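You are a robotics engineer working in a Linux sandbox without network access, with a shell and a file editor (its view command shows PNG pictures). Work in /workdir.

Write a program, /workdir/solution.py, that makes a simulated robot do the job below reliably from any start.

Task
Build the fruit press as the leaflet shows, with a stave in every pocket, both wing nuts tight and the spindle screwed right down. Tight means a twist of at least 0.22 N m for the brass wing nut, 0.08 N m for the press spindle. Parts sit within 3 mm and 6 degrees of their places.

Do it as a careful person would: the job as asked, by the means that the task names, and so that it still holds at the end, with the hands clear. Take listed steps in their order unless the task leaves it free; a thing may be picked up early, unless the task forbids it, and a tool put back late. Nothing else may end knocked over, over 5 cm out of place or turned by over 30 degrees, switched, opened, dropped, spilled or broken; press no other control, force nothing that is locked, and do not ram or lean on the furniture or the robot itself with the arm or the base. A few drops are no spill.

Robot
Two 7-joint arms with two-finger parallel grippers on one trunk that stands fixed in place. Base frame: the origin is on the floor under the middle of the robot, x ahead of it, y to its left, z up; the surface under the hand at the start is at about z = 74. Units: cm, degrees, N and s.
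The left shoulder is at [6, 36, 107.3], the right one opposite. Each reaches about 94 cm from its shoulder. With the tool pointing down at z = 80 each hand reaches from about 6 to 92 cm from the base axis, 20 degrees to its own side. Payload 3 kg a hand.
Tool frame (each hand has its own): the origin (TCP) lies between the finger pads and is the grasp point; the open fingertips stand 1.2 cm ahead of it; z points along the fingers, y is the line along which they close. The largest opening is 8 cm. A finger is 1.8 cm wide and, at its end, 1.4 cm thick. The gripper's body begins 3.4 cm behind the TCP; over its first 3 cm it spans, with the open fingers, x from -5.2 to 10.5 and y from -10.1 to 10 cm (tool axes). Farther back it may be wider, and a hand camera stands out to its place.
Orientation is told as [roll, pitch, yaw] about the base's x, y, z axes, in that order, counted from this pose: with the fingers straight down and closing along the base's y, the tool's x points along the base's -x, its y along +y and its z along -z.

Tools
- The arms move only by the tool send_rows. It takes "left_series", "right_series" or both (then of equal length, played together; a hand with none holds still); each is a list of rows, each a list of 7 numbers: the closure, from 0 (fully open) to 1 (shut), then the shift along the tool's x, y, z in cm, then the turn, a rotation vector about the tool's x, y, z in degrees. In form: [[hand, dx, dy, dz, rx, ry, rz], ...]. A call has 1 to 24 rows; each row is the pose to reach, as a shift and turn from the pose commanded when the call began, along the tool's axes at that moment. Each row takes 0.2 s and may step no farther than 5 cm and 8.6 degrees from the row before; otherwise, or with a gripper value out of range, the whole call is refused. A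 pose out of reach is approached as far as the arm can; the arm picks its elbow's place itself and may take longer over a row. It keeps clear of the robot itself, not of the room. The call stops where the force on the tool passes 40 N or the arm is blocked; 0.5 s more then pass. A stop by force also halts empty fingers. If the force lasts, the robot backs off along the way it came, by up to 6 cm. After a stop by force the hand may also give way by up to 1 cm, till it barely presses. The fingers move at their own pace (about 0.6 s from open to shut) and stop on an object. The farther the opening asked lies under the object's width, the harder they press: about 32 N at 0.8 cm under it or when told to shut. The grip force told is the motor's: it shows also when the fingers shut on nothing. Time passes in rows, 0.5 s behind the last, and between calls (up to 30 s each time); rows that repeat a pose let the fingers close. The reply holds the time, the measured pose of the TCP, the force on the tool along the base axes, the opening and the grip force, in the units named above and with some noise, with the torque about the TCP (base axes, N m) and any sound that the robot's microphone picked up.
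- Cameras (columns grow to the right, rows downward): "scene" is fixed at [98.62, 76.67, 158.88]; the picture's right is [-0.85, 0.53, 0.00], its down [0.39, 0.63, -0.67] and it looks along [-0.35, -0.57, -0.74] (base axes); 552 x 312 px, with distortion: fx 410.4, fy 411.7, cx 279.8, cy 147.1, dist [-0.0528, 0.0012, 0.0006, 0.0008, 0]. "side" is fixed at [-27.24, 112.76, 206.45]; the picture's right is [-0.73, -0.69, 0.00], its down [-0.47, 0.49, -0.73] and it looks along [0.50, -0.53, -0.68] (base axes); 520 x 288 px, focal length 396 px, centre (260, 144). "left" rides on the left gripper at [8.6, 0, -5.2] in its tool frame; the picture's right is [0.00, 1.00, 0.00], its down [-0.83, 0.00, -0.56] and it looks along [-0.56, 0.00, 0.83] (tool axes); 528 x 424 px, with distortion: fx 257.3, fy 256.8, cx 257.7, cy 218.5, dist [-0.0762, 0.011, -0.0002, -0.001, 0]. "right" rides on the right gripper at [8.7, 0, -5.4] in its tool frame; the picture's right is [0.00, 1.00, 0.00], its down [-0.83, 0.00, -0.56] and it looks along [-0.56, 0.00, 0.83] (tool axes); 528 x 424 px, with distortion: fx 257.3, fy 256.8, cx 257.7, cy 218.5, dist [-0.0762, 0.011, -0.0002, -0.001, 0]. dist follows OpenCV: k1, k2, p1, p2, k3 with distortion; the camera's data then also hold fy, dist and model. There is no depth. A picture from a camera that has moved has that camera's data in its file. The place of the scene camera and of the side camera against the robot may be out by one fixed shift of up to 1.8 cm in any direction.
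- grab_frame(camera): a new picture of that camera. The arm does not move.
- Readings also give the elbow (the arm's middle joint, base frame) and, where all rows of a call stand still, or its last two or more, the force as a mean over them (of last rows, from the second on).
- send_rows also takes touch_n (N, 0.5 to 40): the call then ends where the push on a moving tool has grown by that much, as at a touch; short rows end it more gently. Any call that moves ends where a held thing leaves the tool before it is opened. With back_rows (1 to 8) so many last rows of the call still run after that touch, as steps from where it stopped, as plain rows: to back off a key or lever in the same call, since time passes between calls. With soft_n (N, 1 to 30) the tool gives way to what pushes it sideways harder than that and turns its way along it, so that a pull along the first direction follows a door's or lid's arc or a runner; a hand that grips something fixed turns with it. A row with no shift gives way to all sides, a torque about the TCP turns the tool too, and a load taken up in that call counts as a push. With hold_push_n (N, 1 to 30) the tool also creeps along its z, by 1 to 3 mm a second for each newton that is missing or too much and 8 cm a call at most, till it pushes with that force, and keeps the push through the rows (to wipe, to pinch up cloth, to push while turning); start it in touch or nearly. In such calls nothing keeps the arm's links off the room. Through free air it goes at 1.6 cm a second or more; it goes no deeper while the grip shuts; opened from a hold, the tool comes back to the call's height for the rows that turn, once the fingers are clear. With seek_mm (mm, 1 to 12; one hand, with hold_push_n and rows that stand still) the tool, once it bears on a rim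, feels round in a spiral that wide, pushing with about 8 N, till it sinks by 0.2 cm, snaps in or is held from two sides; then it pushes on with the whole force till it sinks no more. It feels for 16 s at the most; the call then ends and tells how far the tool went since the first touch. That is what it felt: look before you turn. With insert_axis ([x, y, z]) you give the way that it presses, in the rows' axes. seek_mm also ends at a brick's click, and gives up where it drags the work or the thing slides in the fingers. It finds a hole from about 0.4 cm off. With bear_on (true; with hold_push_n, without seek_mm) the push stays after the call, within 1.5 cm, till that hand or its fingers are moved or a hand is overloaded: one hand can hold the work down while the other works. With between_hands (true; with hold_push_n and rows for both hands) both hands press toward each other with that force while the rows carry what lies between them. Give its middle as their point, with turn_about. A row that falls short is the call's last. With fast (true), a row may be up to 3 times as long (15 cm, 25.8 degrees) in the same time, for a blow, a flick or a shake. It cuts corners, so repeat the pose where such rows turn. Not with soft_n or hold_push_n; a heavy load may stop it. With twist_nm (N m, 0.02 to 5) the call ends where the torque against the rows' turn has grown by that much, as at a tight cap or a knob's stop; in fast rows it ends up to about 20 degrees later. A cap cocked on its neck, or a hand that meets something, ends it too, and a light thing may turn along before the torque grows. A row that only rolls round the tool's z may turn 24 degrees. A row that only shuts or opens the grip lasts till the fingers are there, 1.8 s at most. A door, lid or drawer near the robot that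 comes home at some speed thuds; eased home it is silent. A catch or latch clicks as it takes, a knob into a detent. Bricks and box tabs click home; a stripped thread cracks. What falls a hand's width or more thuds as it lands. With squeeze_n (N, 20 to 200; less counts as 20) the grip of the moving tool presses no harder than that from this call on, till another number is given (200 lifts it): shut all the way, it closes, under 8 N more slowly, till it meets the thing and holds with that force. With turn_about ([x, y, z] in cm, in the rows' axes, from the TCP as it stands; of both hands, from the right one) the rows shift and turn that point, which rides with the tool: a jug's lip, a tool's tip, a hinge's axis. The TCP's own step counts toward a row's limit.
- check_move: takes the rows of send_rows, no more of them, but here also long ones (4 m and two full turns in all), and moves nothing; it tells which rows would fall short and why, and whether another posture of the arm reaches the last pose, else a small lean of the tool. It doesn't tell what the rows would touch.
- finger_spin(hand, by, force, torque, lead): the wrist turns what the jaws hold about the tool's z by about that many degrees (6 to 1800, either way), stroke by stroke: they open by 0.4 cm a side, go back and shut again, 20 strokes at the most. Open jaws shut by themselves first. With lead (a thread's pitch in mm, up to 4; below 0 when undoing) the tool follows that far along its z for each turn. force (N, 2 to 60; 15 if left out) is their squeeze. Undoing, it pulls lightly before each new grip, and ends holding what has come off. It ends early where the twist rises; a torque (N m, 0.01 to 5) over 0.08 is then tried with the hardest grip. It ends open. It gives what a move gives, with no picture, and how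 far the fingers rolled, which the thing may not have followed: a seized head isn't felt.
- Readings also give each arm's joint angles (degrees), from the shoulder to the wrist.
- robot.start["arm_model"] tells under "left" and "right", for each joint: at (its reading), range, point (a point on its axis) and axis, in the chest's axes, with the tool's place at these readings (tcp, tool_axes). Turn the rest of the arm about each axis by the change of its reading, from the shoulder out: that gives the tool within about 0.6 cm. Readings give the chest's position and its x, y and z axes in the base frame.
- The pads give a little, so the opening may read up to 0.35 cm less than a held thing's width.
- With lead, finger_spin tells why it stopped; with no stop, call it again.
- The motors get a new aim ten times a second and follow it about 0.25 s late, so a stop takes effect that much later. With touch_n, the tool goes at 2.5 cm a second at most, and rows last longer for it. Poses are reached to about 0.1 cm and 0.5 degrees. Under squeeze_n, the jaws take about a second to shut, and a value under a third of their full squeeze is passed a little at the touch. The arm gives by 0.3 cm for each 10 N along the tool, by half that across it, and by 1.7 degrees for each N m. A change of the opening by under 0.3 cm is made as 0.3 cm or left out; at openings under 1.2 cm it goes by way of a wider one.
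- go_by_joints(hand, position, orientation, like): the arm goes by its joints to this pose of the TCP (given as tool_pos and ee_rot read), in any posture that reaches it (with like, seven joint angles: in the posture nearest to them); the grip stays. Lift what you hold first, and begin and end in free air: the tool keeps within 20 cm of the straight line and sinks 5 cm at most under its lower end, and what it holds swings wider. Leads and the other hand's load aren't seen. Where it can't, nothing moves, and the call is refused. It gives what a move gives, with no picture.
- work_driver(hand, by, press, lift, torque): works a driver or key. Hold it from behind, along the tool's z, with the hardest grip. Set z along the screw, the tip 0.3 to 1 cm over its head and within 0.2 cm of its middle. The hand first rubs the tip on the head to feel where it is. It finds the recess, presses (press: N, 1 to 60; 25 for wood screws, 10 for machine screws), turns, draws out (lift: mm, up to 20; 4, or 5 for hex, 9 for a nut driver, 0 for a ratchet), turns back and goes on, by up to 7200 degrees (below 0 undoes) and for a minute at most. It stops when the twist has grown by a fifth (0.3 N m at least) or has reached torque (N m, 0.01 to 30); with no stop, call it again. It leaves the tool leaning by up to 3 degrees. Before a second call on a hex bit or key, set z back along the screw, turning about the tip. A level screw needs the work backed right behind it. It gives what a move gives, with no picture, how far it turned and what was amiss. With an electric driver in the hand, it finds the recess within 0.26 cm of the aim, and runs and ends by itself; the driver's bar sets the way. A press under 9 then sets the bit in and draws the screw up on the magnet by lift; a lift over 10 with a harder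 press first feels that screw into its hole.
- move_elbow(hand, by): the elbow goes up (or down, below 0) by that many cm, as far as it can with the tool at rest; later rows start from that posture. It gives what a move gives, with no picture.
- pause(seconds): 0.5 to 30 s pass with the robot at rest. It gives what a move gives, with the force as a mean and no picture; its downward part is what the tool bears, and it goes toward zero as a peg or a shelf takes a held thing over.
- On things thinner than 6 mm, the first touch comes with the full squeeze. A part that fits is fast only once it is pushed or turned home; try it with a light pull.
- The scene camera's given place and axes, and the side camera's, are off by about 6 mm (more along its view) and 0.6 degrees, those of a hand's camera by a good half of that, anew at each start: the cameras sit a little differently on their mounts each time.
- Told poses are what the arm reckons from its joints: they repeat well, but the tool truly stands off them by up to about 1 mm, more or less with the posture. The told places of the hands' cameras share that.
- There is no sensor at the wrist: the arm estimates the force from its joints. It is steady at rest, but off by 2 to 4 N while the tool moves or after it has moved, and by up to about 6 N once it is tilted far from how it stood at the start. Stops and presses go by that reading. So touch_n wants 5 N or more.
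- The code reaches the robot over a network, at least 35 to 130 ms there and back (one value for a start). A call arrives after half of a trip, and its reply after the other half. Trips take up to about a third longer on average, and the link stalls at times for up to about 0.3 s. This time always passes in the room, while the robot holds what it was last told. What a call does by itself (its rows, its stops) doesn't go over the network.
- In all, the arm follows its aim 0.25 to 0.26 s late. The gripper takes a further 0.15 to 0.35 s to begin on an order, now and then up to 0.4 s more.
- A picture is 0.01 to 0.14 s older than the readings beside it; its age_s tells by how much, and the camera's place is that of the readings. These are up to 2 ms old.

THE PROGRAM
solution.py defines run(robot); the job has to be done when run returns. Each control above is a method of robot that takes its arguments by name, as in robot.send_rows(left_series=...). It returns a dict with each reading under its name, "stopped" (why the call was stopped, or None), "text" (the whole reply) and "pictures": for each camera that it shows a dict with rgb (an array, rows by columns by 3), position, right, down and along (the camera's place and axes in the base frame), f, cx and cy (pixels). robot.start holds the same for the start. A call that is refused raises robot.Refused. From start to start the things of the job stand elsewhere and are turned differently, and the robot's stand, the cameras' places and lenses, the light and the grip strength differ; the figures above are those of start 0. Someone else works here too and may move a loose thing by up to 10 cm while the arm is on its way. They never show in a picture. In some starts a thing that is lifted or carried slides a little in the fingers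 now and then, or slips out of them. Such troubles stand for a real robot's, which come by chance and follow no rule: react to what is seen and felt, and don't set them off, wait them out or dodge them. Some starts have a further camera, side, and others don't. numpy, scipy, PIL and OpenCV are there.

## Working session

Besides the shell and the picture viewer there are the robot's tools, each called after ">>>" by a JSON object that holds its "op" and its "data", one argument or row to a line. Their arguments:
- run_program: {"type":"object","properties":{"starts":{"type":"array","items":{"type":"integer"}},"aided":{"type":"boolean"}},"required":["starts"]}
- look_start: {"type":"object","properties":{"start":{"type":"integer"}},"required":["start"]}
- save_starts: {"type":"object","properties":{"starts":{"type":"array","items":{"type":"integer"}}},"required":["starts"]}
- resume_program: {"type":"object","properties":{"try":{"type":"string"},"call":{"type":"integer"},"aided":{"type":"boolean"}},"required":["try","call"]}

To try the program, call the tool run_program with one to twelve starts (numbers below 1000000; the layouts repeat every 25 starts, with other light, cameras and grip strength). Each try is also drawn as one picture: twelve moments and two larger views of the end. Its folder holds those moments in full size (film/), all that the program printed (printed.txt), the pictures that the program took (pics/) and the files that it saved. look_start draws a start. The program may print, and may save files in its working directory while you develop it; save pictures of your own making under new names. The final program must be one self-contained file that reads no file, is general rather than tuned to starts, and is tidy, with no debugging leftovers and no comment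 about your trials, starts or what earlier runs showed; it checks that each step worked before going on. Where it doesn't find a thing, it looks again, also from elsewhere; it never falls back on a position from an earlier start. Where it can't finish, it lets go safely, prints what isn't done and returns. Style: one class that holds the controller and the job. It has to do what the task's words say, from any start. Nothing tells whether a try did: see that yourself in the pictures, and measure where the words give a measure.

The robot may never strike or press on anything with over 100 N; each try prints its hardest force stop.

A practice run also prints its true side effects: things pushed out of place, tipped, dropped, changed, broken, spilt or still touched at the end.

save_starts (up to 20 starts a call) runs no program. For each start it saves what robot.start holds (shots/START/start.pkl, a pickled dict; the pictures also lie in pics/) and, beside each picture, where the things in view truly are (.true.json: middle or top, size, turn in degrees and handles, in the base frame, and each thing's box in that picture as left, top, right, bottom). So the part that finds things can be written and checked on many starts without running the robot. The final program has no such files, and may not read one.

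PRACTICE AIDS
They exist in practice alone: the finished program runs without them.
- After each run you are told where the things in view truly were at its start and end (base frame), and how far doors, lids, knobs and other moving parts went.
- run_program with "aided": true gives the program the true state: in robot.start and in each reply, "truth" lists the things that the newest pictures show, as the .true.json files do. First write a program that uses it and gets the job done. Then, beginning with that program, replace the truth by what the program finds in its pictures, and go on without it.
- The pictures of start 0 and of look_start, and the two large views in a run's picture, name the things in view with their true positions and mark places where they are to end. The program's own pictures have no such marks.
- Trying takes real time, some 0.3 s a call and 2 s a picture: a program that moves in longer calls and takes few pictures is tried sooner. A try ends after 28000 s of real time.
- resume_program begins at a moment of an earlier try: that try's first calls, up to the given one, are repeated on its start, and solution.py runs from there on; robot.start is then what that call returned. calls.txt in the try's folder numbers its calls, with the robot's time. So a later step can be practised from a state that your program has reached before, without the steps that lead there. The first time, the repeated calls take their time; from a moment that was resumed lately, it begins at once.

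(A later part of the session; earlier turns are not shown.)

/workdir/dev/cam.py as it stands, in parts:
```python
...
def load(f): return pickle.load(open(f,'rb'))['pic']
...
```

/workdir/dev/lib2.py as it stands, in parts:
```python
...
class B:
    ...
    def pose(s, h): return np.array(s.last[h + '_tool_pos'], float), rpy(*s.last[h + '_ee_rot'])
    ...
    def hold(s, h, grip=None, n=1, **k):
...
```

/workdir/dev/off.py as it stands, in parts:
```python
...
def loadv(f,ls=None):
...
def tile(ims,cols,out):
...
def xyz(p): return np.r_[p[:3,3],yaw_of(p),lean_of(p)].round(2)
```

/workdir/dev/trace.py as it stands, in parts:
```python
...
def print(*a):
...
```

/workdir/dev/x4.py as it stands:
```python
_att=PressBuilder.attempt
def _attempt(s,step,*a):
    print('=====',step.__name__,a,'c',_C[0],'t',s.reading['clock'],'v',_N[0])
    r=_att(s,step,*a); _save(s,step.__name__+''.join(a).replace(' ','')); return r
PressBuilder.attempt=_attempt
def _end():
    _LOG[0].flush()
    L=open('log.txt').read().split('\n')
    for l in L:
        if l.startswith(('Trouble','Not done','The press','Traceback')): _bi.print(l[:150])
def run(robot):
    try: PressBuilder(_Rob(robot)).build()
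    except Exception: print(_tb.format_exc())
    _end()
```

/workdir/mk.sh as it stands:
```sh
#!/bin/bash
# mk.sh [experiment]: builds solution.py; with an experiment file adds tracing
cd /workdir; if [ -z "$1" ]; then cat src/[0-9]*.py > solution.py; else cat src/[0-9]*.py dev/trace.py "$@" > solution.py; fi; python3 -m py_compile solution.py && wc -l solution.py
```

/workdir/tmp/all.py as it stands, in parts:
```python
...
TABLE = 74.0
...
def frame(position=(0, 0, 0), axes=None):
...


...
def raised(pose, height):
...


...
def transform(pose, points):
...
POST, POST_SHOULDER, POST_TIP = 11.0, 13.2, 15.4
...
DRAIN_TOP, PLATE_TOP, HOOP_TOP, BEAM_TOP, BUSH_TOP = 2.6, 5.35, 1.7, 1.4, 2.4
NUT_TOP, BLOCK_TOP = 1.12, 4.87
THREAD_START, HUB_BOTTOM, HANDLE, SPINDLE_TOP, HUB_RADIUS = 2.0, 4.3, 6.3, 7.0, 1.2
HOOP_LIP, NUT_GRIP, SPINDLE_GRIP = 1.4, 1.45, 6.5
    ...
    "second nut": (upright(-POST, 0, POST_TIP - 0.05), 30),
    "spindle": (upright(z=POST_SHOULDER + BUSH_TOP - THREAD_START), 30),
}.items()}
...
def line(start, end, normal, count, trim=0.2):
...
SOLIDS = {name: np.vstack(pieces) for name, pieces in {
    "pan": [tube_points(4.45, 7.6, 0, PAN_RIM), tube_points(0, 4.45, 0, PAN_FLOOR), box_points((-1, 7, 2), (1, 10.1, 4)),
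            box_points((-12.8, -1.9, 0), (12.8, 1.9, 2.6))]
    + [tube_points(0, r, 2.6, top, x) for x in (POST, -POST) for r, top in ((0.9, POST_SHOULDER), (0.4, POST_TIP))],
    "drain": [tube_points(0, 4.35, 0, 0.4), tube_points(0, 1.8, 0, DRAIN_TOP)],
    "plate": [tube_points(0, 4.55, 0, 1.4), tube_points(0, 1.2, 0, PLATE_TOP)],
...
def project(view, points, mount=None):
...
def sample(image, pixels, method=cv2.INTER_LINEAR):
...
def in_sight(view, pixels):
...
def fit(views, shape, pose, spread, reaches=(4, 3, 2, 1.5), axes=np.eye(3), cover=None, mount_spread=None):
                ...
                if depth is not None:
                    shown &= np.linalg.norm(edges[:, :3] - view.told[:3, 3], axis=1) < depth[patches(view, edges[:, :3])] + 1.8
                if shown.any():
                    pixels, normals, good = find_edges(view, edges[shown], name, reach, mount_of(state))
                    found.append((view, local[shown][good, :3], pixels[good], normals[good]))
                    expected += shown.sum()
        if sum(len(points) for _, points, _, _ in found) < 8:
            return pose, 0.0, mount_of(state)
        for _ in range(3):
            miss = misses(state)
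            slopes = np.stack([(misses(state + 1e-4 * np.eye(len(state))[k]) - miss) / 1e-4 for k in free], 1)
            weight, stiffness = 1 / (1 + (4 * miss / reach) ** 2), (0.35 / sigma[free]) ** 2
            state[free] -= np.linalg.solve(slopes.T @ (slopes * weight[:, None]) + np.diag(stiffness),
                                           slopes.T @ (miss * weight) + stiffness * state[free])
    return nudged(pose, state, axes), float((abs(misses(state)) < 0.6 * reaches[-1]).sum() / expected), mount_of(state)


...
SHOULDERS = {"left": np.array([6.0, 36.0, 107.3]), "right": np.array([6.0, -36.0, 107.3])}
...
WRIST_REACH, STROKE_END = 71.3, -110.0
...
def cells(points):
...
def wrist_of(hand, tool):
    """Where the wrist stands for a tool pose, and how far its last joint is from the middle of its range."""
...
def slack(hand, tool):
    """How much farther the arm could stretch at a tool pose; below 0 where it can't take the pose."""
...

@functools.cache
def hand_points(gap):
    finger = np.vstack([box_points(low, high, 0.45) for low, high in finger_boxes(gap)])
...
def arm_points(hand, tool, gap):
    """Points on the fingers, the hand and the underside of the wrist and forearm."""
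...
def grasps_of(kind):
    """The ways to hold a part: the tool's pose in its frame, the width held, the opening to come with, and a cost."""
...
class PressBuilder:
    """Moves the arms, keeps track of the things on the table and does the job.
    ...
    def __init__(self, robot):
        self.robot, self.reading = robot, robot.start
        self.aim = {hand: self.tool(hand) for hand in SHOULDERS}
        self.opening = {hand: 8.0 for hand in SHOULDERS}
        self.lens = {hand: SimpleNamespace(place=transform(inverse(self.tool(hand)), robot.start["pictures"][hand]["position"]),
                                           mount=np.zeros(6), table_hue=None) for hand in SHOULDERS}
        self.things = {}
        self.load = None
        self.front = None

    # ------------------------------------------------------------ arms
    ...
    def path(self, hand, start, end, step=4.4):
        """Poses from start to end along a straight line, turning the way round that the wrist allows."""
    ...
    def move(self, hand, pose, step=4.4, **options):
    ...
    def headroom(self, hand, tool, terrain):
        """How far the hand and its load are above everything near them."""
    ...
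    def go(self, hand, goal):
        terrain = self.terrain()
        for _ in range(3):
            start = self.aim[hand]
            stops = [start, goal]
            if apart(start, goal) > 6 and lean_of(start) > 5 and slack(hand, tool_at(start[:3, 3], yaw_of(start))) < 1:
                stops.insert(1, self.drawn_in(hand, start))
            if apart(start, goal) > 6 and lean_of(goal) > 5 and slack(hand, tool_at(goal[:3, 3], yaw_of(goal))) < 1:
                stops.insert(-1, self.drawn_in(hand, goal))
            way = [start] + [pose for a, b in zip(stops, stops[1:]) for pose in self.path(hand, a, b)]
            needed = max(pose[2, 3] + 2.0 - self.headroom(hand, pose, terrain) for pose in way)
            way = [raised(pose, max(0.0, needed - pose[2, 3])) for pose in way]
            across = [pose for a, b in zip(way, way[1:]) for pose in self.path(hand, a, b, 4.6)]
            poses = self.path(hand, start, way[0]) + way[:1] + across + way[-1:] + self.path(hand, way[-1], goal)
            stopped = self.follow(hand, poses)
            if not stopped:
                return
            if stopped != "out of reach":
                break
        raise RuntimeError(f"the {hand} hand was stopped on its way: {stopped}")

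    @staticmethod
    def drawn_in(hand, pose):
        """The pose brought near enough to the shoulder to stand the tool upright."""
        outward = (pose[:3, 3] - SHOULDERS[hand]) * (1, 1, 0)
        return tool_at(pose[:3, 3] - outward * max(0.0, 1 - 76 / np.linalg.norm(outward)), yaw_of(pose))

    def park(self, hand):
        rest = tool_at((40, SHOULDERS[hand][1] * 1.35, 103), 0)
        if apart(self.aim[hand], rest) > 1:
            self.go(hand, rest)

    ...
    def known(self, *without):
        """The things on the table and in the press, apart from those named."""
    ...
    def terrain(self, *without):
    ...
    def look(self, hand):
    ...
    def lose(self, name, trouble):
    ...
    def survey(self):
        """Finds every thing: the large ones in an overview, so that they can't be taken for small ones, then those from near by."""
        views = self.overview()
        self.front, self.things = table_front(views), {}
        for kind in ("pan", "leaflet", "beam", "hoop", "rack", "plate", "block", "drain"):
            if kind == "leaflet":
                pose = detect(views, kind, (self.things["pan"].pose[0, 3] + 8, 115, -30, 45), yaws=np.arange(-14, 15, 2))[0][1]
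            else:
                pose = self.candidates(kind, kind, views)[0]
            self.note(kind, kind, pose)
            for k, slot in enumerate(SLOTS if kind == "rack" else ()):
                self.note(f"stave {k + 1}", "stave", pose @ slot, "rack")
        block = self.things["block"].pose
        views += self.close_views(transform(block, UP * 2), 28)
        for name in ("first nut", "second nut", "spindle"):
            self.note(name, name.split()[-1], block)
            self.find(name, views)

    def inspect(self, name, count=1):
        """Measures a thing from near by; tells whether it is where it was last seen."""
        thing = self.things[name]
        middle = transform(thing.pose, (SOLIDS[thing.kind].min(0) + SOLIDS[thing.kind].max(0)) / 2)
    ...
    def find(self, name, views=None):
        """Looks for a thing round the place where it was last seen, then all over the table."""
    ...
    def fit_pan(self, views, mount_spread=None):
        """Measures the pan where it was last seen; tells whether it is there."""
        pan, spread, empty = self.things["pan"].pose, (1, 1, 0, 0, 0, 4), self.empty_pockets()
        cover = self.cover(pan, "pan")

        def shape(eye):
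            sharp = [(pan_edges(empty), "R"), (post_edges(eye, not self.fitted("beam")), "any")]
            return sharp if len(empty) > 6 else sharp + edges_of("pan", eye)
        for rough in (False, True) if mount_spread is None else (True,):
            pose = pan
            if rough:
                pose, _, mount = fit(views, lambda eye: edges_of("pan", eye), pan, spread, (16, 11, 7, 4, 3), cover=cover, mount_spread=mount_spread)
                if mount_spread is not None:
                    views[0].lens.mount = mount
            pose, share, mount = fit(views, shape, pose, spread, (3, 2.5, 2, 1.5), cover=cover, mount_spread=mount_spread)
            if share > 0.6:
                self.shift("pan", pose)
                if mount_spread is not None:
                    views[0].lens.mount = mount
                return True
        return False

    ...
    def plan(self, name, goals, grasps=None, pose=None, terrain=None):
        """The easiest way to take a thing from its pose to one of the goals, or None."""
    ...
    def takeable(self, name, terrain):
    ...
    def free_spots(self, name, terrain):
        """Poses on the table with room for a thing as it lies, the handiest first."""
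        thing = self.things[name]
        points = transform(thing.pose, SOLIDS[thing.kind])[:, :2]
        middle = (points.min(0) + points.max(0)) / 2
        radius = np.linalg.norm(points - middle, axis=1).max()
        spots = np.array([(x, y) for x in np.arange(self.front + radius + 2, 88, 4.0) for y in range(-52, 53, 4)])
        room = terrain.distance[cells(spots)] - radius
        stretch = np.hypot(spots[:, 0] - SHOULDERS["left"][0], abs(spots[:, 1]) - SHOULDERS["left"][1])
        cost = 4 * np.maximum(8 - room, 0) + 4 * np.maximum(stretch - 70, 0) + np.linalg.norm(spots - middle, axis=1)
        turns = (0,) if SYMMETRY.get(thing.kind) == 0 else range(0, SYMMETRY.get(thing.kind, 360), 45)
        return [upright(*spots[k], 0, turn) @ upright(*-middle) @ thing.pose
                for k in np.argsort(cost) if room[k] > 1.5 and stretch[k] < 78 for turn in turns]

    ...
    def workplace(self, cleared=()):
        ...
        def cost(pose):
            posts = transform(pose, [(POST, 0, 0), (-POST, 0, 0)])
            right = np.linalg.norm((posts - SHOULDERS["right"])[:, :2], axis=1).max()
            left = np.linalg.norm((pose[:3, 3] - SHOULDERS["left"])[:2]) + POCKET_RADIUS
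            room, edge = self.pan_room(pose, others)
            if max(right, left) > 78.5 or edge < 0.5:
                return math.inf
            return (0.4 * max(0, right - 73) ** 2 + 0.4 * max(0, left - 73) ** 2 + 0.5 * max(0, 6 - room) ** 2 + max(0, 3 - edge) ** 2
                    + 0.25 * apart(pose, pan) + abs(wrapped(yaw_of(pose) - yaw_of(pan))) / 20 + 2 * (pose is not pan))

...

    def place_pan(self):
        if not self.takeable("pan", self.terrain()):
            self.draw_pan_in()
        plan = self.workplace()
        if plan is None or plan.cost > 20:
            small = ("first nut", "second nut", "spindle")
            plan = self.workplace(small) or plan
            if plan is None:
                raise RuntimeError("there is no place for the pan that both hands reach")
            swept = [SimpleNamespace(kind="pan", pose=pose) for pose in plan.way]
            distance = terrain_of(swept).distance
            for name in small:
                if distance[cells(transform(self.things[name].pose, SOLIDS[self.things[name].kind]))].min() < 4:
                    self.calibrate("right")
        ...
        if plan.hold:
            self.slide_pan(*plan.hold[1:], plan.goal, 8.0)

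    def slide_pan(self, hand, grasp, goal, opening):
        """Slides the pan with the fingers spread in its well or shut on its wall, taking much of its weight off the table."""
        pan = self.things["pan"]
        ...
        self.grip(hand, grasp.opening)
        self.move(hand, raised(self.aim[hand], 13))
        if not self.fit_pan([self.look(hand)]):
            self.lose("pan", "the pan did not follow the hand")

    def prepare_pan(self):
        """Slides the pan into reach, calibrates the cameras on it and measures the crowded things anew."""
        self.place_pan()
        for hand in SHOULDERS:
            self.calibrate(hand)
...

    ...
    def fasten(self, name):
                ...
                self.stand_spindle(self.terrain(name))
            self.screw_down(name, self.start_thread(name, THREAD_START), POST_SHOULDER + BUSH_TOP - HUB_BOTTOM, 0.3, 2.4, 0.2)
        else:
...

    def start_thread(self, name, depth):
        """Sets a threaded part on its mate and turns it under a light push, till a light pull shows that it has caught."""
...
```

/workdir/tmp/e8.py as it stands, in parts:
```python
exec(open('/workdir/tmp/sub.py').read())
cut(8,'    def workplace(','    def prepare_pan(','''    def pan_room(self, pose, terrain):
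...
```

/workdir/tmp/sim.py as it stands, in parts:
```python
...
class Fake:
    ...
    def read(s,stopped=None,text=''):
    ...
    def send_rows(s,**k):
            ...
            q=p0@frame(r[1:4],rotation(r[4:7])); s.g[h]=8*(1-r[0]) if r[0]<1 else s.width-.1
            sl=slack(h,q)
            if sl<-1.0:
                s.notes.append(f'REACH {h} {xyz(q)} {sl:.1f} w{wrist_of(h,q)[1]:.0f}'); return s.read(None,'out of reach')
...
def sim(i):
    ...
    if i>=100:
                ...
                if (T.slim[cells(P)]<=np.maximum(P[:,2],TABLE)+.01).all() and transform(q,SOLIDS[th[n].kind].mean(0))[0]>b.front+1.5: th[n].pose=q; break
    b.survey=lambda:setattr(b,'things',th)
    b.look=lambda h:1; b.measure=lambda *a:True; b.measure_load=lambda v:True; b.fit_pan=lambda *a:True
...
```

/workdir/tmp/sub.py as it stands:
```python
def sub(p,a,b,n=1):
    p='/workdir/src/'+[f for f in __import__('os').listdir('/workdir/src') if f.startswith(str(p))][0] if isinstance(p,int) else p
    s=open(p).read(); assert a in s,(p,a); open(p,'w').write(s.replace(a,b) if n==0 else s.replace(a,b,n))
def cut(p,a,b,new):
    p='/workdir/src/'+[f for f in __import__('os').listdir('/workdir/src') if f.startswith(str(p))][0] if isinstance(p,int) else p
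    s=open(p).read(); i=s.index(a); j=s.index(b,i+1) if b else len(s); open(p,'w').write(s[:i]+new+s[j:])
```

View /workdir/tmp/a.png

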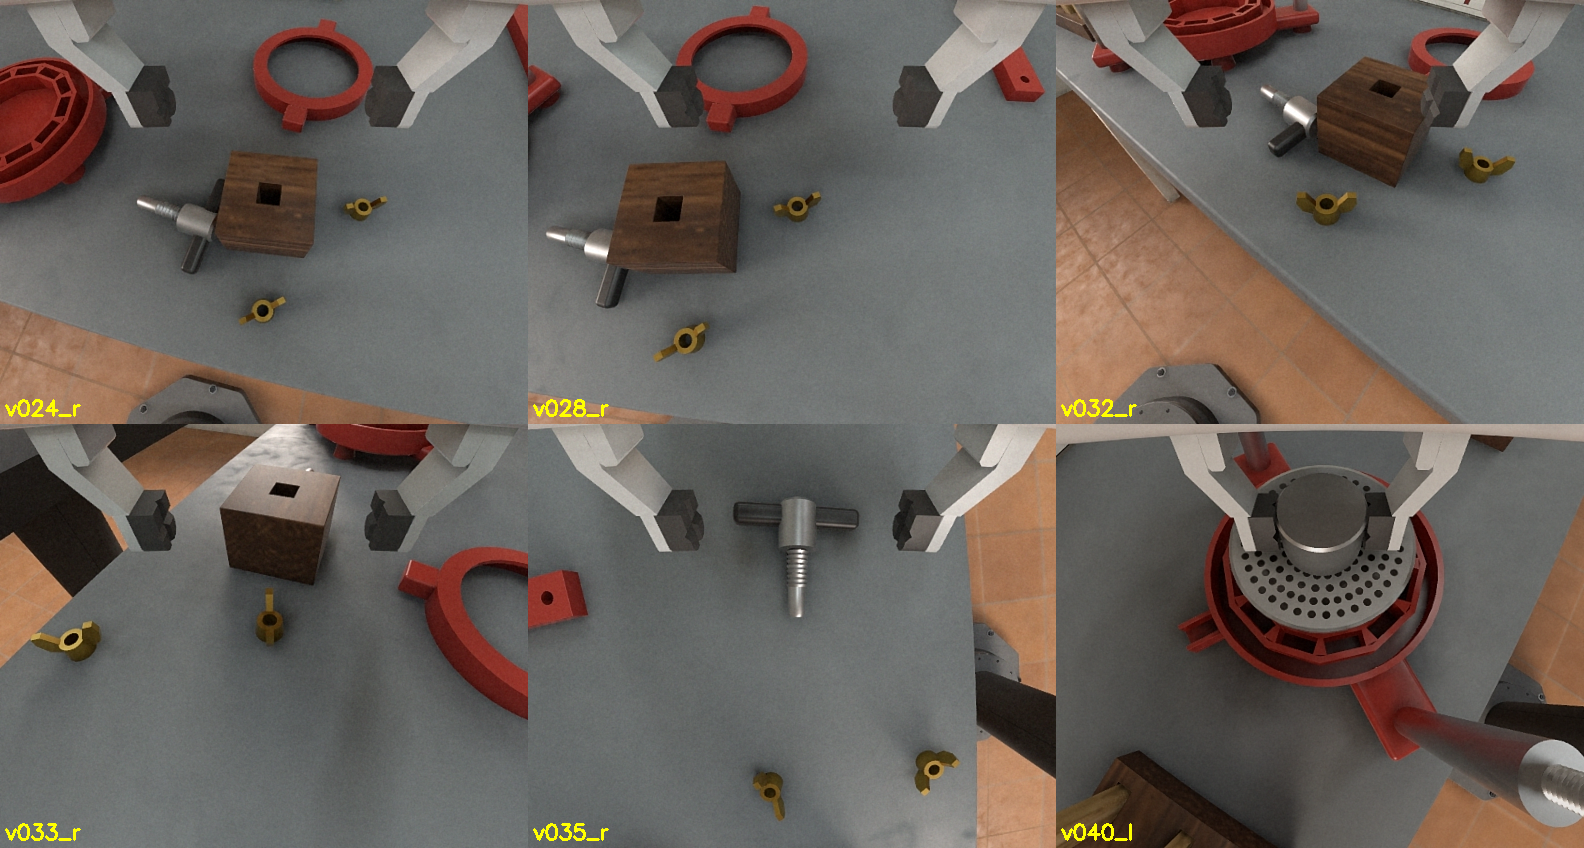

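```bash
cd /workdir && grep -B1 "pan True" runs/032_start0/log.txt | grep share | awk '{printf "%s:%s ",$1,$4}'; echo; grep -B2 "hold \[" runs/032_start0/log.txt | grep share | awk '{printf "%s:%s ",$1,$4}'; echo; sed -n '/fit_part (.stave 1.,/,/fasten (.first/p' runs/032_start0/log.txt | grep -B2 "^  took" | grep share | awk '{printf "%s:%s ",$1,$4}'; echo; sed -n 1,18p runs/032_start0/log.txt | cut -c1-150; python3 tmp/sim.py -v 11 | cut -c1-300
```

```text
v10:1.00 v11:0.61 v17:0.64 v23:0.65 v43:0.97 v44:0.93 v46:0.96 v48:0.98 v50:0.96 v52:0.98 v54:0.99 v56:0.96 v58:0.91 v60:0.88 v62:0.92 v64:0.91 v66:0.87 v68:0.92 v70:0.80 v72:0.83 v74:0.92 v76:0.93 v78:0.90 v80:0.90 
v36:1.00 v36:1.00 v40:0.86 v40:0.93 v44:0.88 v44:0.88 v46:0.95 v46:0.95 v48:1.00 v48:1.00 v50:1.00 v50:1.00 v52:1.00 v52:1.00 v54:0.97 v54:0.97 v56:0.95 v56:0.95 v58:1.00 v58:1.00 v60:1.00 v60:1.00 v62:0.97 v62:0.97 v64:0.95 v64:0.95 v66:1.00 v66:1.00 v68:0.92 v68:0.92 v70:0.97 v70:0.97 v72:0.98 v72:0.98 v74:0.95 v74:0.95 v76:0.73 v76:0.73 v78:0.63 v78:0.65 v80:0.72 v80:0.68 
v45:0.89 v47:0.81 v49:0.68 v51:0.75 v53:0.81 v55:0.80 v57:0.69 v59:0.81 v61:0.84 v63:0.80 v65:0.62 v67:0.74 v69:0.77 v71:0.91 v73:0.98 
===== survey () c 0 t 0.0 v 0
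     v7 fit share 0.97 moved [0.1  0.11 0.  ] [0.   0.   1.29] 
     v8 fit share 1.00 moved [ 0.2  -0.02  0.  ] [0.   0.   1.18] 
     v9 fit share 0.61 moved [-0.02 -0.    0.  ] [-0.11 -9.21 -1.64] 
     v9 fit share 0.92 moved [-0.   -0.1   0.02] [ -0.38 -10.41  -7.28] 
     v9 fit share 0.60 moved [-0.03 -0.01  0.  ] [-0.04 -1.76 -1.84] 
     v9 fit share 0.98 moved [-0.01 -0.11  0.03] [-0.63 -4.28 -7.48] 
     v9 fit share 0.63 moved [-0.06 -0.02 -0.  ] [-0.01  4.68 -2.13] 
     v9 fit share 0.99 moved [-0.01 -0.11  0.03] [-0.42  3.68 -7.69] 
== STATE survey after call 30
===== prepare_pan () c 30 t 47.0 v 9
     v10 fit share 0.93 moved [ 0.41 -0.37  0.  ] [ 0.    0.   -1.24] [ 0.    0.02 -0.65 -0.57  0.19  0.12]
     v10 fit share 1.00 moved [-0.11  0.08  0.  ] [ 0.    0.   -0.06] [-0.    0.11 -0.76 -0.22  0.2   0.14]
    pan True [68.3  13.21 74.    6.71  0.  ]
    lower left 0.01 err [0.02 0.04] [-0.02  0.14 -0.01] c39 t62.6 l [ 68.32  13.25  78.66 -38.3    0.14] F[0.8, 0.2, 0.7] M[-0.05, 0.23, 0.23] gap 3.2
     v11 fit share 0.26 moved [-0.   -0.13  0.  ] [ 0.    0.   -0.75] 
     v11 fit share 0.75 moved [ 0.16 -0.55  0.  ] [ 0.    0.   -4.15] 
     v11 fit share 0.61 moved [-0.01  0.04  0.  ] [ 0.    0.   -0.29] 
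11 9s c75 pan l/21 [-12.  -6.] -60 pan l/21 [-12.  -6.] -60 first :r0/0.0 >(61,-20) spindl:r0/3.5 >(65,-57) spindl:r40/0.8 | ["Trouble: the drain can't be reached.", 'Not done: drain, stave 1, stave 2, stave 3, stave 4, stave 5, stave 6, stave 7, stave 8, stave 9, stave 10, stave 11, stave 12, hoop,
```

```bash
cd /workdir && cat > tmp/d11.py <<'EOF'
import sys; sys.argv=['x']
exec(open('tmp/sim.py').read().split("if __name__")[0])
R=Fake(); b=PressBuilder(R); b.front,b.things=pickle.load(open('tmp/st11.pkl','rb'))
print(b.front)
for n,t in b.things.items():
    if t.kind!='stave': print(n,xyz(t.pose))
T=b.terrain('drain'); th=b.things['drain']
print(b.takeable('drain',T))
for g in grasps_of('drain'):
    tool=th.pose@g.tool
    if slack('left',tool)>-1.5:
        P=arm_points('left',tool,g.opening); d=P[:,2]-T.slim[cells(P)]
        print(xyz(tool),round(slack('left',tool),1),d.min().round(2),P[d.argmin()].round(1))
EOF
python3 tmp/d11.py | head -50
```

```text
57.75
pan [  79.75   13.5    74.   -180.      0.  ]
leaflet [106.25  21.75  74.     0.     0.  ]
beam [  72.75  -37.75   74.   -268.      0.  ]
hoop [  91.  -17.   74. -210.    0.]
rack [  70.5   37.    74.  -264.     0. ]
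plate [91.5  60.75 74.    0.    0.  ]
block [ 70.3  -10.36  74.    56.41   0.  ]
drain [92.5  35.25 74.    0.    0.  ]
first nut [ 68.25 -18.5   74.    75.     0.  ]
second nut [  63.   -31.5   74.  -217.5    0. ]
spindle [ 67.75  -6.43  75.2  -39.98  90.  ]
True
[  92.5    35.25   76.1  -180.     22.  ] -0.9 0.65 [92.1 32.4 74.7]
[  92.5    35.25   76.1  -180.     30.  ] 0.5 0.61 [92.3 32.4 74.6]
[  92.5    35.25   76.1  -180.     36.  ] 1.3 -1.95 [77.  29.6 81.6]
[  92.5    35.25   76.1  -165.     22.  ] -1.1 0.65 [92.9 32.4 74.7]
[  92.5    35.25   76.1  -165.     30.  ] 0.3 0.61 [93.1 32.5 74.6]
[  92.5    35.25   76.1  -165.     36.  ] 1.1 -1.15 [76.5 35.9 82.3]
[  92.5    35.25   76.1  -150.     30.  ] -0.4 0.61 [93.7 32.7 74.6]
[  92.5    35.25   76.1  -150.     36.  ] 0.3 0.26 [76.3 30.2 83.8]
[  92.5    35.25   76.1  -135.     36.  ] -1.0 0.6 [94.5 33.3 74.6]
```

```bash
cd /workdir && cat dev/off.py | head -30; cat > tmp/side.py <<'EOF'
exec(open('dev/off.py').read())
import glob
ims=[]
for i in (1,3,5,7,9,11):
    fs=sorted(glob.glob(f'runs/031_start{i}/v00[1-4]*.pkl')); vs=[loadv(f) for f in fs]
    xs=np.arange(20,125,0.5); ys=np.arange(-95,95,0.5); P=np.stack([*np.meshgrid(xs,ys,indexing='ij'),np.full((len(xs),len(ys)),TABLE)],-1)
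    tot=0;W=1e-12
    for v in vs:
        px=project(v,P); w=in_sight(v,px)/((P-v.told[:3,3])**2).sum(-1)**4*1e12; tot=tot+w[...,None]*sample(v.rgb,px); W=W+w
    im=np.ascontiguousarray((tot/W[...,None])[::-1,::-1,::-1].astype(np.uint8))
    for y in(-80,-70,-60,60,70,80): cv2.line(im,(int((95-y)*2),190),(int((95-y)*2),210),(0,255,255))
    ims.append(im)
tile(ims,3,'tmp/a.png')
EOF
python3 tmp/side.py
```

```text
# offline helpers
import glob,pickle,json,sys,time
import os
_src=''.join(open(_f).read() for _f in sorted(glob.glob('/workdir/src/[0-9]*.py'))); _fn=f'/workdir/tmp/all.py'; open(_fn,'w').write(_src); exec(compile(_src,_fn,'exec'))
np.set_printoptions(precision=3,suppress=True,linewidth=170)
def toolof(r,h): return frame(r[h+'_tool_pos'],Rotation.from_euler('xyz',r[h+'_ee_rot'],degrees=True).as_matrix()@TOOL_DOWN)
def lenses(): return {h:SimpleNamespace(mount=np.zeros(6),table_hue=np.zeros(2)) for h in ('left','right')}
def loadv(f,ls=None):
    f=sorted(glob.glob(f))[0]; d=pickle.load(open(f,'rb')); h='left' if '_left' in f else 'right'
    if ls is None:
        l=SimpleNamespace(mount=d['mount'],table_hue=d['hue'])
    else: l=ls[h]
    l.place=d['place'] if 'place' in d else transform(inverse(toolof(d['read'],h)),d['pic']['position'])
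    v=make_view(d['pic'],l,toolof(d['read'],h),d['read'][h+'_finger_gap']); v.hand=h; v.d=d; return v
def tile(ims,cols,out):
    H=max(i.shape[0] for i in ims); W=max(i.shape[1] for i in ims)
    ims=[cv2.copyMakeBorder(i,0,H-i.shape[0],0,W-i.shape[1],0) for i in ims]
    while len(ims)%cols: ims.append(np.zeros_like(ims[0]))
    cv2.imwrite(out,np.vstack([np.hstack(ims[k:k+cols]) for k in range(0,len(ims),cols)]))
def draw(v,shape,pose,sc=3,pad=25,hidden=None):
    im=cv2.resize(v.rgb[:,:,::-1].astype(np.uint8),None,fx=sc,fy=sc,interpolation=cv2.INTER_CUBIC); U=[]; eye=camera_pose(v)[:3,3]
    for E,ch in shape(transform(inverse(pose),eye)):
        P=transform(pose,E[:,:3]); px=project(v,P); ok=in_sight(v,px)
        if hidden: ok&=~hidden(P,eye)
        uv=(px+0.5)*sc-0.5; U.append(uv[ok])
        for u,o in zip(uv,ok): cv2.circle(im,(int(round(u[0])),int(round(u[1]))),1,(0,255,0) if o else (255,0,0),-1)
    U=np.vstack(U)
    if not len(U): return im[:50,:50]
    lo=np.maximum(U.min(0)-pad,0).astype(int); hi=(U.max(0)+pad).astype(int)
    return im[lo[1]:hi[1],lo[0]:hi[0]]
```

View /workdir/tmp/a.png

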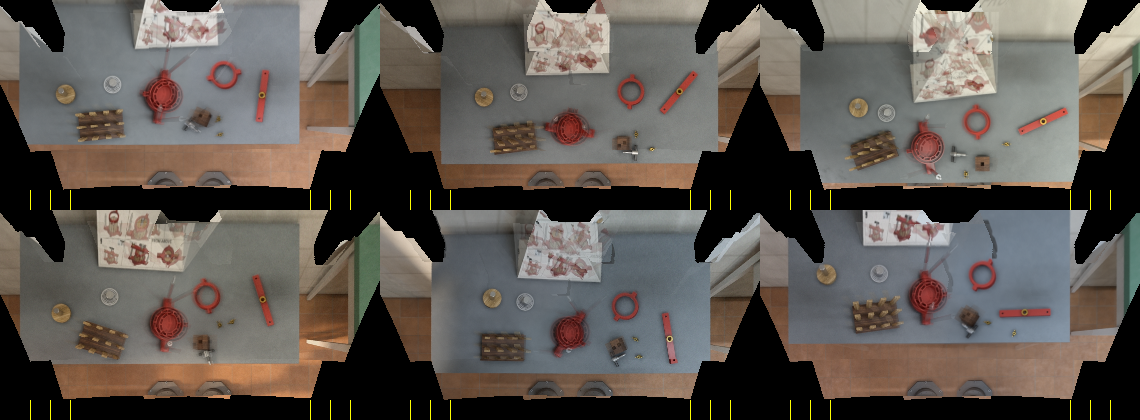

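```bash
cd /workdir && cat > tmp/e1.py <<'EOF'
exec(open('tmp/sub.py').read())
sub(5,"        self.front = None\n","        self.front = self.sides = None\n")
sub(6,"""            self.find(name, views)

""","""            self.find(name, views)
        across = np.concatenate([transform(thing.pose, SOLIDS[thing.kind])[:, 1] for thing in self.known()])
        self.sides = across.min() - 2, across.max() + 2

""")
sub(7,"for y in range(-52, 53, 4)])","\n                          for y in np.arange(self.sides[0] + radius, self.sides[1] - radius, 4.0)])")
sub(7,"88, 4.0) \n","88, 4.0)\n")
sub(6,"            if share > 0.6:\n","            if share > 0.72:\n")
sub(8,"""        self.move(hand, raised(self.aim[hand], 13))
        if not self.fit_pan([self.look(hand)]):
            self.lose("pan", "the pan did not follow the hand")
""","""        self.move(hand, raised(self.aim[hand], 13))
        self.find("pan")
""")
sub(8,"""    def place_pan(self):
        if not""","""    def place_pan(self):
        \"\"\"Takes the pan towards its workplace; tells whether it stood there already.\"\"\"
        if not""")
sub(8,"""            self.slide_pan(*plan.hold[1:], plan.goal, 8.0)
""","""            self.slide_pan(*plan.hold[1:], plan.goal, 8.0)
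        return not plan.hold
""")
sub(8,"""        self.place_pan()
        for hand""","""        for _ in range(3):
            if self.place_pan():
                break
        for hand""")
sub(8,"+ 2 * (pose is not pan))","+ 3 * (pose is not pan))")
sub(2,"THREAD_START, HUB_BOTTOM,","THREAD_START, THREAD_DEPTH, HUB_BOTTOM,")
sub(2,"= 2.0, 4.3, 6.3, 7.0, 1.2","= 2.0, 3.1, 4.3, 6.3, 7.0, 1.2")
sub(2,"BUSH_TOP - THREAD_START), 30)","BUSH_TOP - THREAD_DEPTH), 30)")
sub(8,"self.start_thread(name, THREAD_START), POST_SHOULDER + BUSH_TOP - HUB_BOTTOM, 0.3, 2.4, 0.2)","self.start_thread(name, THREAD_DEPTH), POST_SHOULDER + BUSH_TOP - HUB_BOTTOM, 0.175, 2.4, 0.2)")
s=open('tmp/sim.py').read()
s=s.replace("b.survey=lambda:setattr(b,'things',th)","b.survey=lambda:setattr(b,'things',th); b.find=lambda *a:None; ac=np.concatenate([transform(t.pose,SOLIDS[t.kind])[:,1] for t in th.values()]); b.sides=ac.min()-2,ac.max()+2")
open('tmp/sim.py','w').write(s)
EOF
python3 tmp/e1.py; (python3 tmp/sim.py 1 2 3 4 5 6 7 8 9 10 11 12 > tmp/o1.txt &  sleep 1; python3 tmp/sim.py 13 14 15 16 17 18 19 20 22 23 24 > tmp/o2.txt; wait); cat tmp/o1.txt tmp/o2.txt | cut -c1-330
```

```text
1 12s c338 pan NONE pan l/14 [-10.  -4.] -45 spindl:r0/3.6 >(64,-28) pan None/6 [0. 0.] 0 first :r0/1.5 >(72,-16) spindl:r40/0.7 drain:l0/2.0 hoop:r0/1.6 >(83,-25) hoop:r0/2.3 plate:l0/1.8 beam:r0/0.8 first :r0/1.6 second:l0/2.9 spindl:l0/2.1 | ['The press is built.'] []
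2 13s c329 pan l/8 [-12.  -4.] 30 pan None/0 [0. 0.] 0 first :r0/1.6 >(67,-25) spindl:r0/2.7 >(51,-49) spindl:r40/0.7 drain:l0/1.8 hoop:r0/3.1 plate:l12/1.5 >(74,50) plate:l0/1.8 beam:r0/0.8 first :r0/1.5 second:r0/3.0 spindl:r0/0.8 | ['The press is built.'] []
3 8s c314 pan None/0 [0. 0.] 0 first :r0/2.9 >(62,-40) spindl:r0/3.2 >(51,-53) spindl:r40/1.0 drain:l0/1.8 hoop:r0/2.0 plate:l0/1.8 beam:r0/0.1 first :r0/1.4 second:r0/2.2 spindl:r0/0.0 | ['The press is built.'] []
4 10s c323 pan l/6 [-8.  0.] 15 pan None/1 [0. 0.] 0 first :r0/1.3 >(63,-37) spindl:r0/2.5 >(56,-45) spindl:r40/0.8 drain:l0/1.8 hoop:r0/1.8 plate:l0/1.9 beam:r0/0.0 first :r0/2.3 second:r0/1.5 spindl:r0/0.1 | ['The press is built.'] []
5 9s c301 pan None/2 [0. 0.] 0 spindl:r0/0.9 >(40,-39) spindl:r40/0.7 drain:l0/1.8 hoop:l0/2.9 plate:l0/1.9 beam:r0/1.1 first :l0/1.9 second:r0/1.9 spindl:r0/0.9 | ['The press is built.'] []
6 13s c313 pan l/8 [-8.  4.] -60 pan None/0 [0. 0.] 0 drain:l36/5.4 >(59,-10) drain:r0/1.9 hoop:r0/3.1 plate:l22/2.5 >(75,50) plate:l0/1.8 beam:r0/0.8 first :r0/1.4 second:r0/2.7 spindl:r5/0.1 | ['The press is built.'] []
7 10s c316 pan l/7 [-6. -2.] -45 pan None/0 [0. 0.] 0 spindl:r0/1.7 >(54,-31) spindl:r40/0.7 drain:l0/1.8 hoop:r0/2.4 plate:l0/1.8 beam:r0/0.8 first :r0/3.3 second:r0/1.5 spindl:l0/1.6 | ['The press is built.'] []
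8 10s c314 pan l/20 [-14.  -4.] -45 pan None/11 [0. 0.] 0 spindl:r0/4.5 >(66,-46) spindl:r40/1.1 drain:l0/2.1 hoop:r0/2.4 plate:l0/1.8 beam:r32/3.9 first :r0/3.3 second:r0/2.8 spindl:r0/0.7 | ['The press is built.'] []
9 8s c315 pan None/0 [0. 0.] 0 first :r0/1.7 >(62,-37) spindl:r0/2.5 >(83,-42) spindl:r40/1.0 drain:l0/1.8 hoop:r0/1.9 plate:l0/1.8 beam:r0/0.1 first :r0/1.7 second:r0/1.4 spindl:r0/0.1 | ['The press is built.'] []
10 13s c341 PULL pan l/8 [-10.   2.] 45 pan None/0 [0. 0.] 0 second:r0/1.9 >(60,-37) spindl:r0/2.5 >(72,-38) spindl:r40/0.7 drain:l0/2.3 hoop:r0/2.3 plate:l12/1.8 >(79,50) plate:l0/1.8 beam:r0/0.0 first :r0/4.1 second:r0/1.4 spindl:r0/0.1 | ['The press is built.'] []
11 14s c347 pan l/22 [-12.  -6.] -60 pan l/22 [-12.  -6.] -60 pan None/13 [0. 0.] 0 first :r0/0.0 >(65,-23) spindl:l0/4.0 >(65,66) spindl:l40/1.6 drain:l30/3.6 >(76,60) drain:l0/1.8 hoop:r12/3.9 plate:l48/4.6 >(76,60) plate:l0/1.8 beam:r0/0.4 first :r0/3.3 second:r0/1.5 spindl:r0/1.6 | ['The press is built.'] []
12 12s c330 pan l/19 [-6. -4.] 30 pan None/13 [0. 0.] 0 first :r0/1.5 >(73,-23) spindl:r0/3.2 >(62,-34) spindl:r40/0.7 drain:l22/4.0 hoop:r0/4.6 plate:l22/2.8 >(80,27) plate:l0/1.8 beam:r12/2.1 first :r0/1.5 second:r0/3.9 spindl:r0/0.9 | ['The press is built.'] []
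13 16s c333 pan l/5 [-6. -2.] 0 pan None/1 [0. 0.] 0 spindl:r0/2.6 >(71,-34) spindl:r40/1.0 drain:r30/3.6 >(78,-10) drain:r0/2.1 hoop:r0/1.9 plate:l32/3.6 >(54,22) plate:l0/1.8 beam:r0/0.1 first :r0/1.4 second:r0/2.6 spindl:r0/0.1 | ['The press is built.'] []
14 14s c343 PULL pan l/21 [-16.   4.] 45 pan l/9 [-14.  -2.] 45 spindl:r0/0.9 >(58,-45) pan None/0 [0. 0.] 0 spindl:r40/0.7 drain:l0/2.2 hoop:r0/2.3 plate:l22/2.7 >(80,38) plate:l0/1.8 beam:r0/0.2 first :r0/2.7 second:r0/1.5 spindl:r0/0.2 | ['The press is built.'] []
15 10s c313 pan l/6 [-4. -4.] -30 pan None/0 [0. 0.] 0 spindl:r0/3.0 >(67,-39) spindl:r40/0.8 drain:l0/1.7 hoop:r0/2.4 plate:l0/1.8 beam:r0/0.2 first :r0/2.6 second:r0/1.4 spindl:r0/0.3 | ['The press is built.'] []
16 9s c287 pan None/1 [0. 0.] 0 drain:l30/4.5 >(54,13) drain:l0/1.8 hoop:r0/2.1 plate:l0/2.7 beam:r0/0.0 first :r0/1.6 second:r0/1.5 spindl:r0/1.4 | ['The press is built.'] []
17 8s c77 pan l/12 [-8. -2.] -45 pan None/5 [0. 0.] 0 second:r0/1.6 >(51,-25) spindl:r0/3.2 >(84,-21) | ['Trouble: the right hand was stopped on its way: out of reach.', 'Not done: drain, stave 1, stave 2, stave 3, stave 4, stave 5, stave 6, stave 7, stave 8, stave 9, stave 10, stave 11, stave 12, hoop, plate, beam, first nut, s
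18 12s c321 pan l/6 [-4.  0.] 0 pan None/2 [0. 0.] 0 spindl:r12/1.7 >(56,-61) spindl:r40/0.7 drain:l12/2.9 hoop:r0/2.7 plate:l12/1.5 >(79,36) plate:l0/1.8 beam:r22/2.3 first :r0/1.4 second:r0/2.5 spindl:r0/0.1 | ['The press is built.'] []
19 10s c311 pan l/9 [-12.  -6.] -45 pan None/1 [0. 0.] 0 spindl:r0/3.4 >(66,-37) spindl:r40/0.7 drain:l0/1.8 hoop:r0/2.9 plate:l0/1.8 beam:r0/0.1 first :r0/2.2 second:r0/1.5 spindl:r0/1.8 | ['The press is built.'] []
20 14s c341 pan l/7 [-2. -4.] 60 pan None/0 [0. 0.] 0 second:r0/0.6 >(73,-27) spindl:r40/2.4 drain:l30/5.3 >(80,19) drain:l0/1.8 hoop:r0/2.2 plate:l22/3.0 >(80,32) plate:l0/1.8 beam:r0/0.0 first :r0/1.5 second:r0/2.4 spindl:r0/0.1 | ['The press is built.'] []
22 10s c317 pan l/12 [-6. -4.] -60 pan None/4 [0. 0.] 0 spindl:r0/3.5 >(72,-25) spindl:r40/1.4 drain:l12/2.8 hoop:r0/2.8 plate:l0/1.8 beam:r0/1.3 first :r0/3.8 second:r0/1.5 spindl:l0/0.9 | ['The press is built.'] []
23 10s c313 pan r/7 [-2.  0.] 0 pan None/4 [0. 0.] 0 spindl:r0/2.5 >(54,-9) spindl:r40/0.8 drain:l0/1.8 hoop:r0/2.1 plate:l0/1.8 beam:r0/0.0 first :r0/1.5 second:r0/2.5 spindl:r0/0.1 | ['The press is built.'] []
24 7s c68 pan l/6 [-10.  -2.] 0 pan None/0 [0. 0.] 0 spindl:l0/5.0 >(81,11) | ['Trouble: the left hand was stopped on its way: out of reach.', 'Not done: drain, stave 1, stave 2, stave 3, stave 4, stave 5, stave 6, stave 7, stave 8, stave 9, stave 10, stave 11, stave 12, hoop, plate, beam, first nut, second nut, spindle.'] ['REA
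```

```bash
cd /workdir && grep -o "\['REA.*" tmp/o2.txt | cut -c1-300; cat > tmp/d17.py <<'EOF'
import sys; sys.argv=['x']
exec(open('tmp/sim.py').read().split("if __name__")[0])
g=PressBuilder.go; seen=[]
def go(s,h,goal):
    a=s.aim[h]
    try: g(s,h,goal)
    except RuntimeError:
        if len(seen)<1: sys.stdout.write(f'{h} {xyz(a)} {wrist_of(h,a)[1]:.0f} {slack(h,a):.1f} -> {xyz(goal)} {wrist_of(h,goal)[1]:.0f} {slack(h,goal):.1f}\n')
        seen.append(1); raise
PressBuilder.go=go
for i in(17,24): seen.clear(); sim(i)
EOF
python3 tmp/d17.py | cut -c1-150
```

```text
['REACH right [ 82.05 -25.32  79.85  14.17  11.85] -1.3 w-39', 'REACH right [ 82.05 -25.32  79.96  14.17  11.85] -1.3 w-39', 'REACH right [ 82.05 -25.32  79.96  14.17  11.85] -1.3 w-39']
['REACH left [ 81.7   16.83  80.01 -68.08  14.36] -1.5 w-6', 'REACH left [ 81.7   16.83  80.01 -68.08  14.36] -1.5 w-6', 'REACH left [ 81.7   16.83  80.01 -68.08  14.36] -1.5 w-6']
right [ 82.01 -25.42  78.82  67.5    0.  ] 15 2.9 -> [  82.16  -25.06   82.13 -112.5    40.  ] -147 7.8
17 7s c77 pan l/12 [-8. -2.] -45 pan None/5 [0. 0.] 0 second:r0/1.6 >(51,-25) spindl:r0/3.2 >(84,-21) | ['Trouble: the right hand was stopped on its w
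left [  82.44   17.81   78.82 -165.      0.  ] -107 1.1 -> [  80.37   15.08   82.13 -255.     40.  ] 147 7.5
24 7s c68 pan l/6 [-10.  -2.] 0 pan None/0 [0. 0.] 0 spindl:l0/5.0 >(81,11) | ['Trouble: the left hand was stopped on its way: out of reach.', 'Not do
```

```bash
cd /workdir && cat > tmp/e2.py <<'EOF'
exec(open('tmp/sub.py').read())
cut(5,"            stops = [start, goal]","            across = ","""            way = [start] + self.path(hand, start, goal)
            for _ in range(2):
                needed = max(pose[2, 3] + 2.0 - self.headroom(hand, pose, terrain) for pose in way)
                way = [within_reach(hand, raised(pose, max(0.0, needed - pose[2, 3]))) for pose in way]
""")
cut(5,"    @staticmethod\n    def drawn_in","    def park","")
sub(4,"@functools.cache\ndef hand_points",'''def within_reach(hand, tool):
    """The tool pose, drawn in towards the shoulder as far as the arm needs it to be."""
    stretch = wrist_of(hand, tool)[0] - SHOULDERS[hand]
    return frame(-stretch * (1, 1, 0) * max(0.0, 1 - WRIST_REACH / np.linalg.norm(stretch))) @ tool


@functools.cache
def hand_points''')
EOF
python3 tmp/e2.py; (python3 tmp/sim.py 17 24 1 2 6 8 10 11 12 105 111 112 113 114 > tmp/o1.txt &  sleep 1; python3 tmp/sim.py 13 14 16 18 20 22 101 102 103 104 106 108 110 120 > tmp/o2.txt; wait); cat tmp/o1.txt tmp/o2.txt | sed 's/ pan .*|/ |/' | cut -c1-230
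```

```text
17 11s c326 | ['The press is built.'] []
24 7s c131 | ['Trouble: the left hand was stopped on its way: out of reach.', 'Not done: drain, stave 1, stave 2, stave 3, stave 4, stave 5, stave 6, stave 7, stave 8, stave 9, stave 10, stave 11, stave 12, hoop, plate, beam, firs
1 13s c338 | ['The press is built.'] []
2 14s c329 | ['The press is built.'] []
6 14s c312 | ['The press is built.'] []
8 9s c314 | ['The press is built.'] []
10 12s c341 PULL | ['The press is built.'] []
11 14s c347 | ['The press is built.'] []
12 11s c330 | ['The press is built.'] []
105 8s c302 | ['The press is built.'] []
111 11s c238 | ["Trouble: the hoop can't be reached.", 'Not done: hoop, plate, beam, first nut, second nut, spindle.'] []
112 13s c334 | ['The press is built.'] []
113 13s c334 | ['The press is built.'] []
114 13s c332 PULL | ['The press is built.'] []
13 17s c333 | ['The press is built.'] []
14 15s c343 PULL | ['The press is built.'] []
16 10s c287 | ['The press is built.'] []
18 13s c320 | ['The press is built.'] []
20 14s c341 | ['The press is built.'] []
22 10s c317 | ['The press is built.'] []
101 19s c39 | ["Trouble: the spindle is in the pan's way.", 'Not done: drain, stave 1, stave 2, stave 3, stave 4, stave 5, stave 6, stave 7, stave 8, stave 9, stave 10, stave 11, stave 12, hoop, plate, beam, first nut, second nut,
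102 12s c324 | ['The press is built.'] []
103 8s c312 | ['The press is built.'] []
104 10s c324 | ['The press is built.'] []
106 6s c40 | ["Trouble: the drain can't be reached.", 'Not done: drain, stave 1, stave 2, stave 3, stave 4, stave 5, stave 6, stave 7, stave 8, stave 9, stave 10, stave 11, stave 12, hoop, plate, beam, first nut, second nut, spind
108 17s c14 | ['Trouble: the pan is not where it was seen.', 'Not done: drain, stave 1, stave 2, stave 3, stave 4, stave 5, stave 6, stave 7, stave 8, stave 9, stave 10, stave 11, stave 12, hoop, plate, beam, first nut, second nut
110 11s c274 PULL | ["Trouble: the second nut can't be reached.", 'Not done: second nut, spindle.'] []
120 7s c73 | ["Trouble: the drain can't be reached.", 'Not done: drain, stave 1, stave 2, stave 3, stave 4, stave 5, stave 6, stave 7, stave 8, stave 9, stave 10, stave 11, stave 12, hoop, plate, beam, first nut, second nut, spind
```

```bash
cd /workdir && sed -i 's/for i in(17,24)/for i in(24,)/' tmp/d17.py; python3 tmp/d17.py | sed 's/Not done[^]]*]//' | cut -c1-500
```

```text
left [  80.37   15.08   78.13 -255.     40.  ] 145 6.8 -> [ 62.28 -16.88  86.07 -60.    50.  ] 9 13.6
24 8s c131 pan l/6 [-10.  -2.] 0 pan None/0 [0. 0.] 0 spindl:l0/5.0 >(81,11) spindl:l40/2.6 >(81,11) spindl:l40/2.6 >(81,11) spindl:l40/2.6 >(81,11) spindl:l40/2.6 >(81,11) spindl:l40/2.6 >(81,11) spindl:l40/2.6 >(81,11) | ['Trouble: the left hand was stopped on its way: out of reach.', ' ['REACH left [  80.37   15.08   92.74 -255.     40.  ] -99.0 w152', 'REACH left [  80.37   15.08   92.74 -255.     40.  ] -99.0 w152', 'REACH left [  80.37   15.08   92.74 -255.     40.  ] -99.0 w152']
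```

```bash
cd /workdir && df -h . | tail -1; du -sh runs runs/032_start0; python3 - <<'EOF'
s=open('tmp/sim.py').read()
s=s.replace("sl=slack(h,q)\n","w_,r_=wrist_of(h,q); sl=WRIST_REACH-np.linalg.norm(w_-SHOULDERS[h]) if abs(r_)<162 else -99\n")
open('tmp/sim.py','w').write(s)
EOF
python3 tmp/sim.py 24 | cut -c1-250; ./mk.sh dev/x4.py
```

```text
/dev/vda        252G  2.4G   79G   3% /
855M	runs
24 10s c316 pan l/6 [-10.  -2.] 0 pan None/0 [0. 0.] 0 spindl:l0/5.0 >(81,11) spindl:l40/2.6 drain:l0/2.0 hoop:r0/2.2 plate:l0/2.2 beam:r0/0.1 first :r0/1.5 second:r0/2.4 spindl:r0/0.0 | ['The press is built.'] []
1508 solution.py
```

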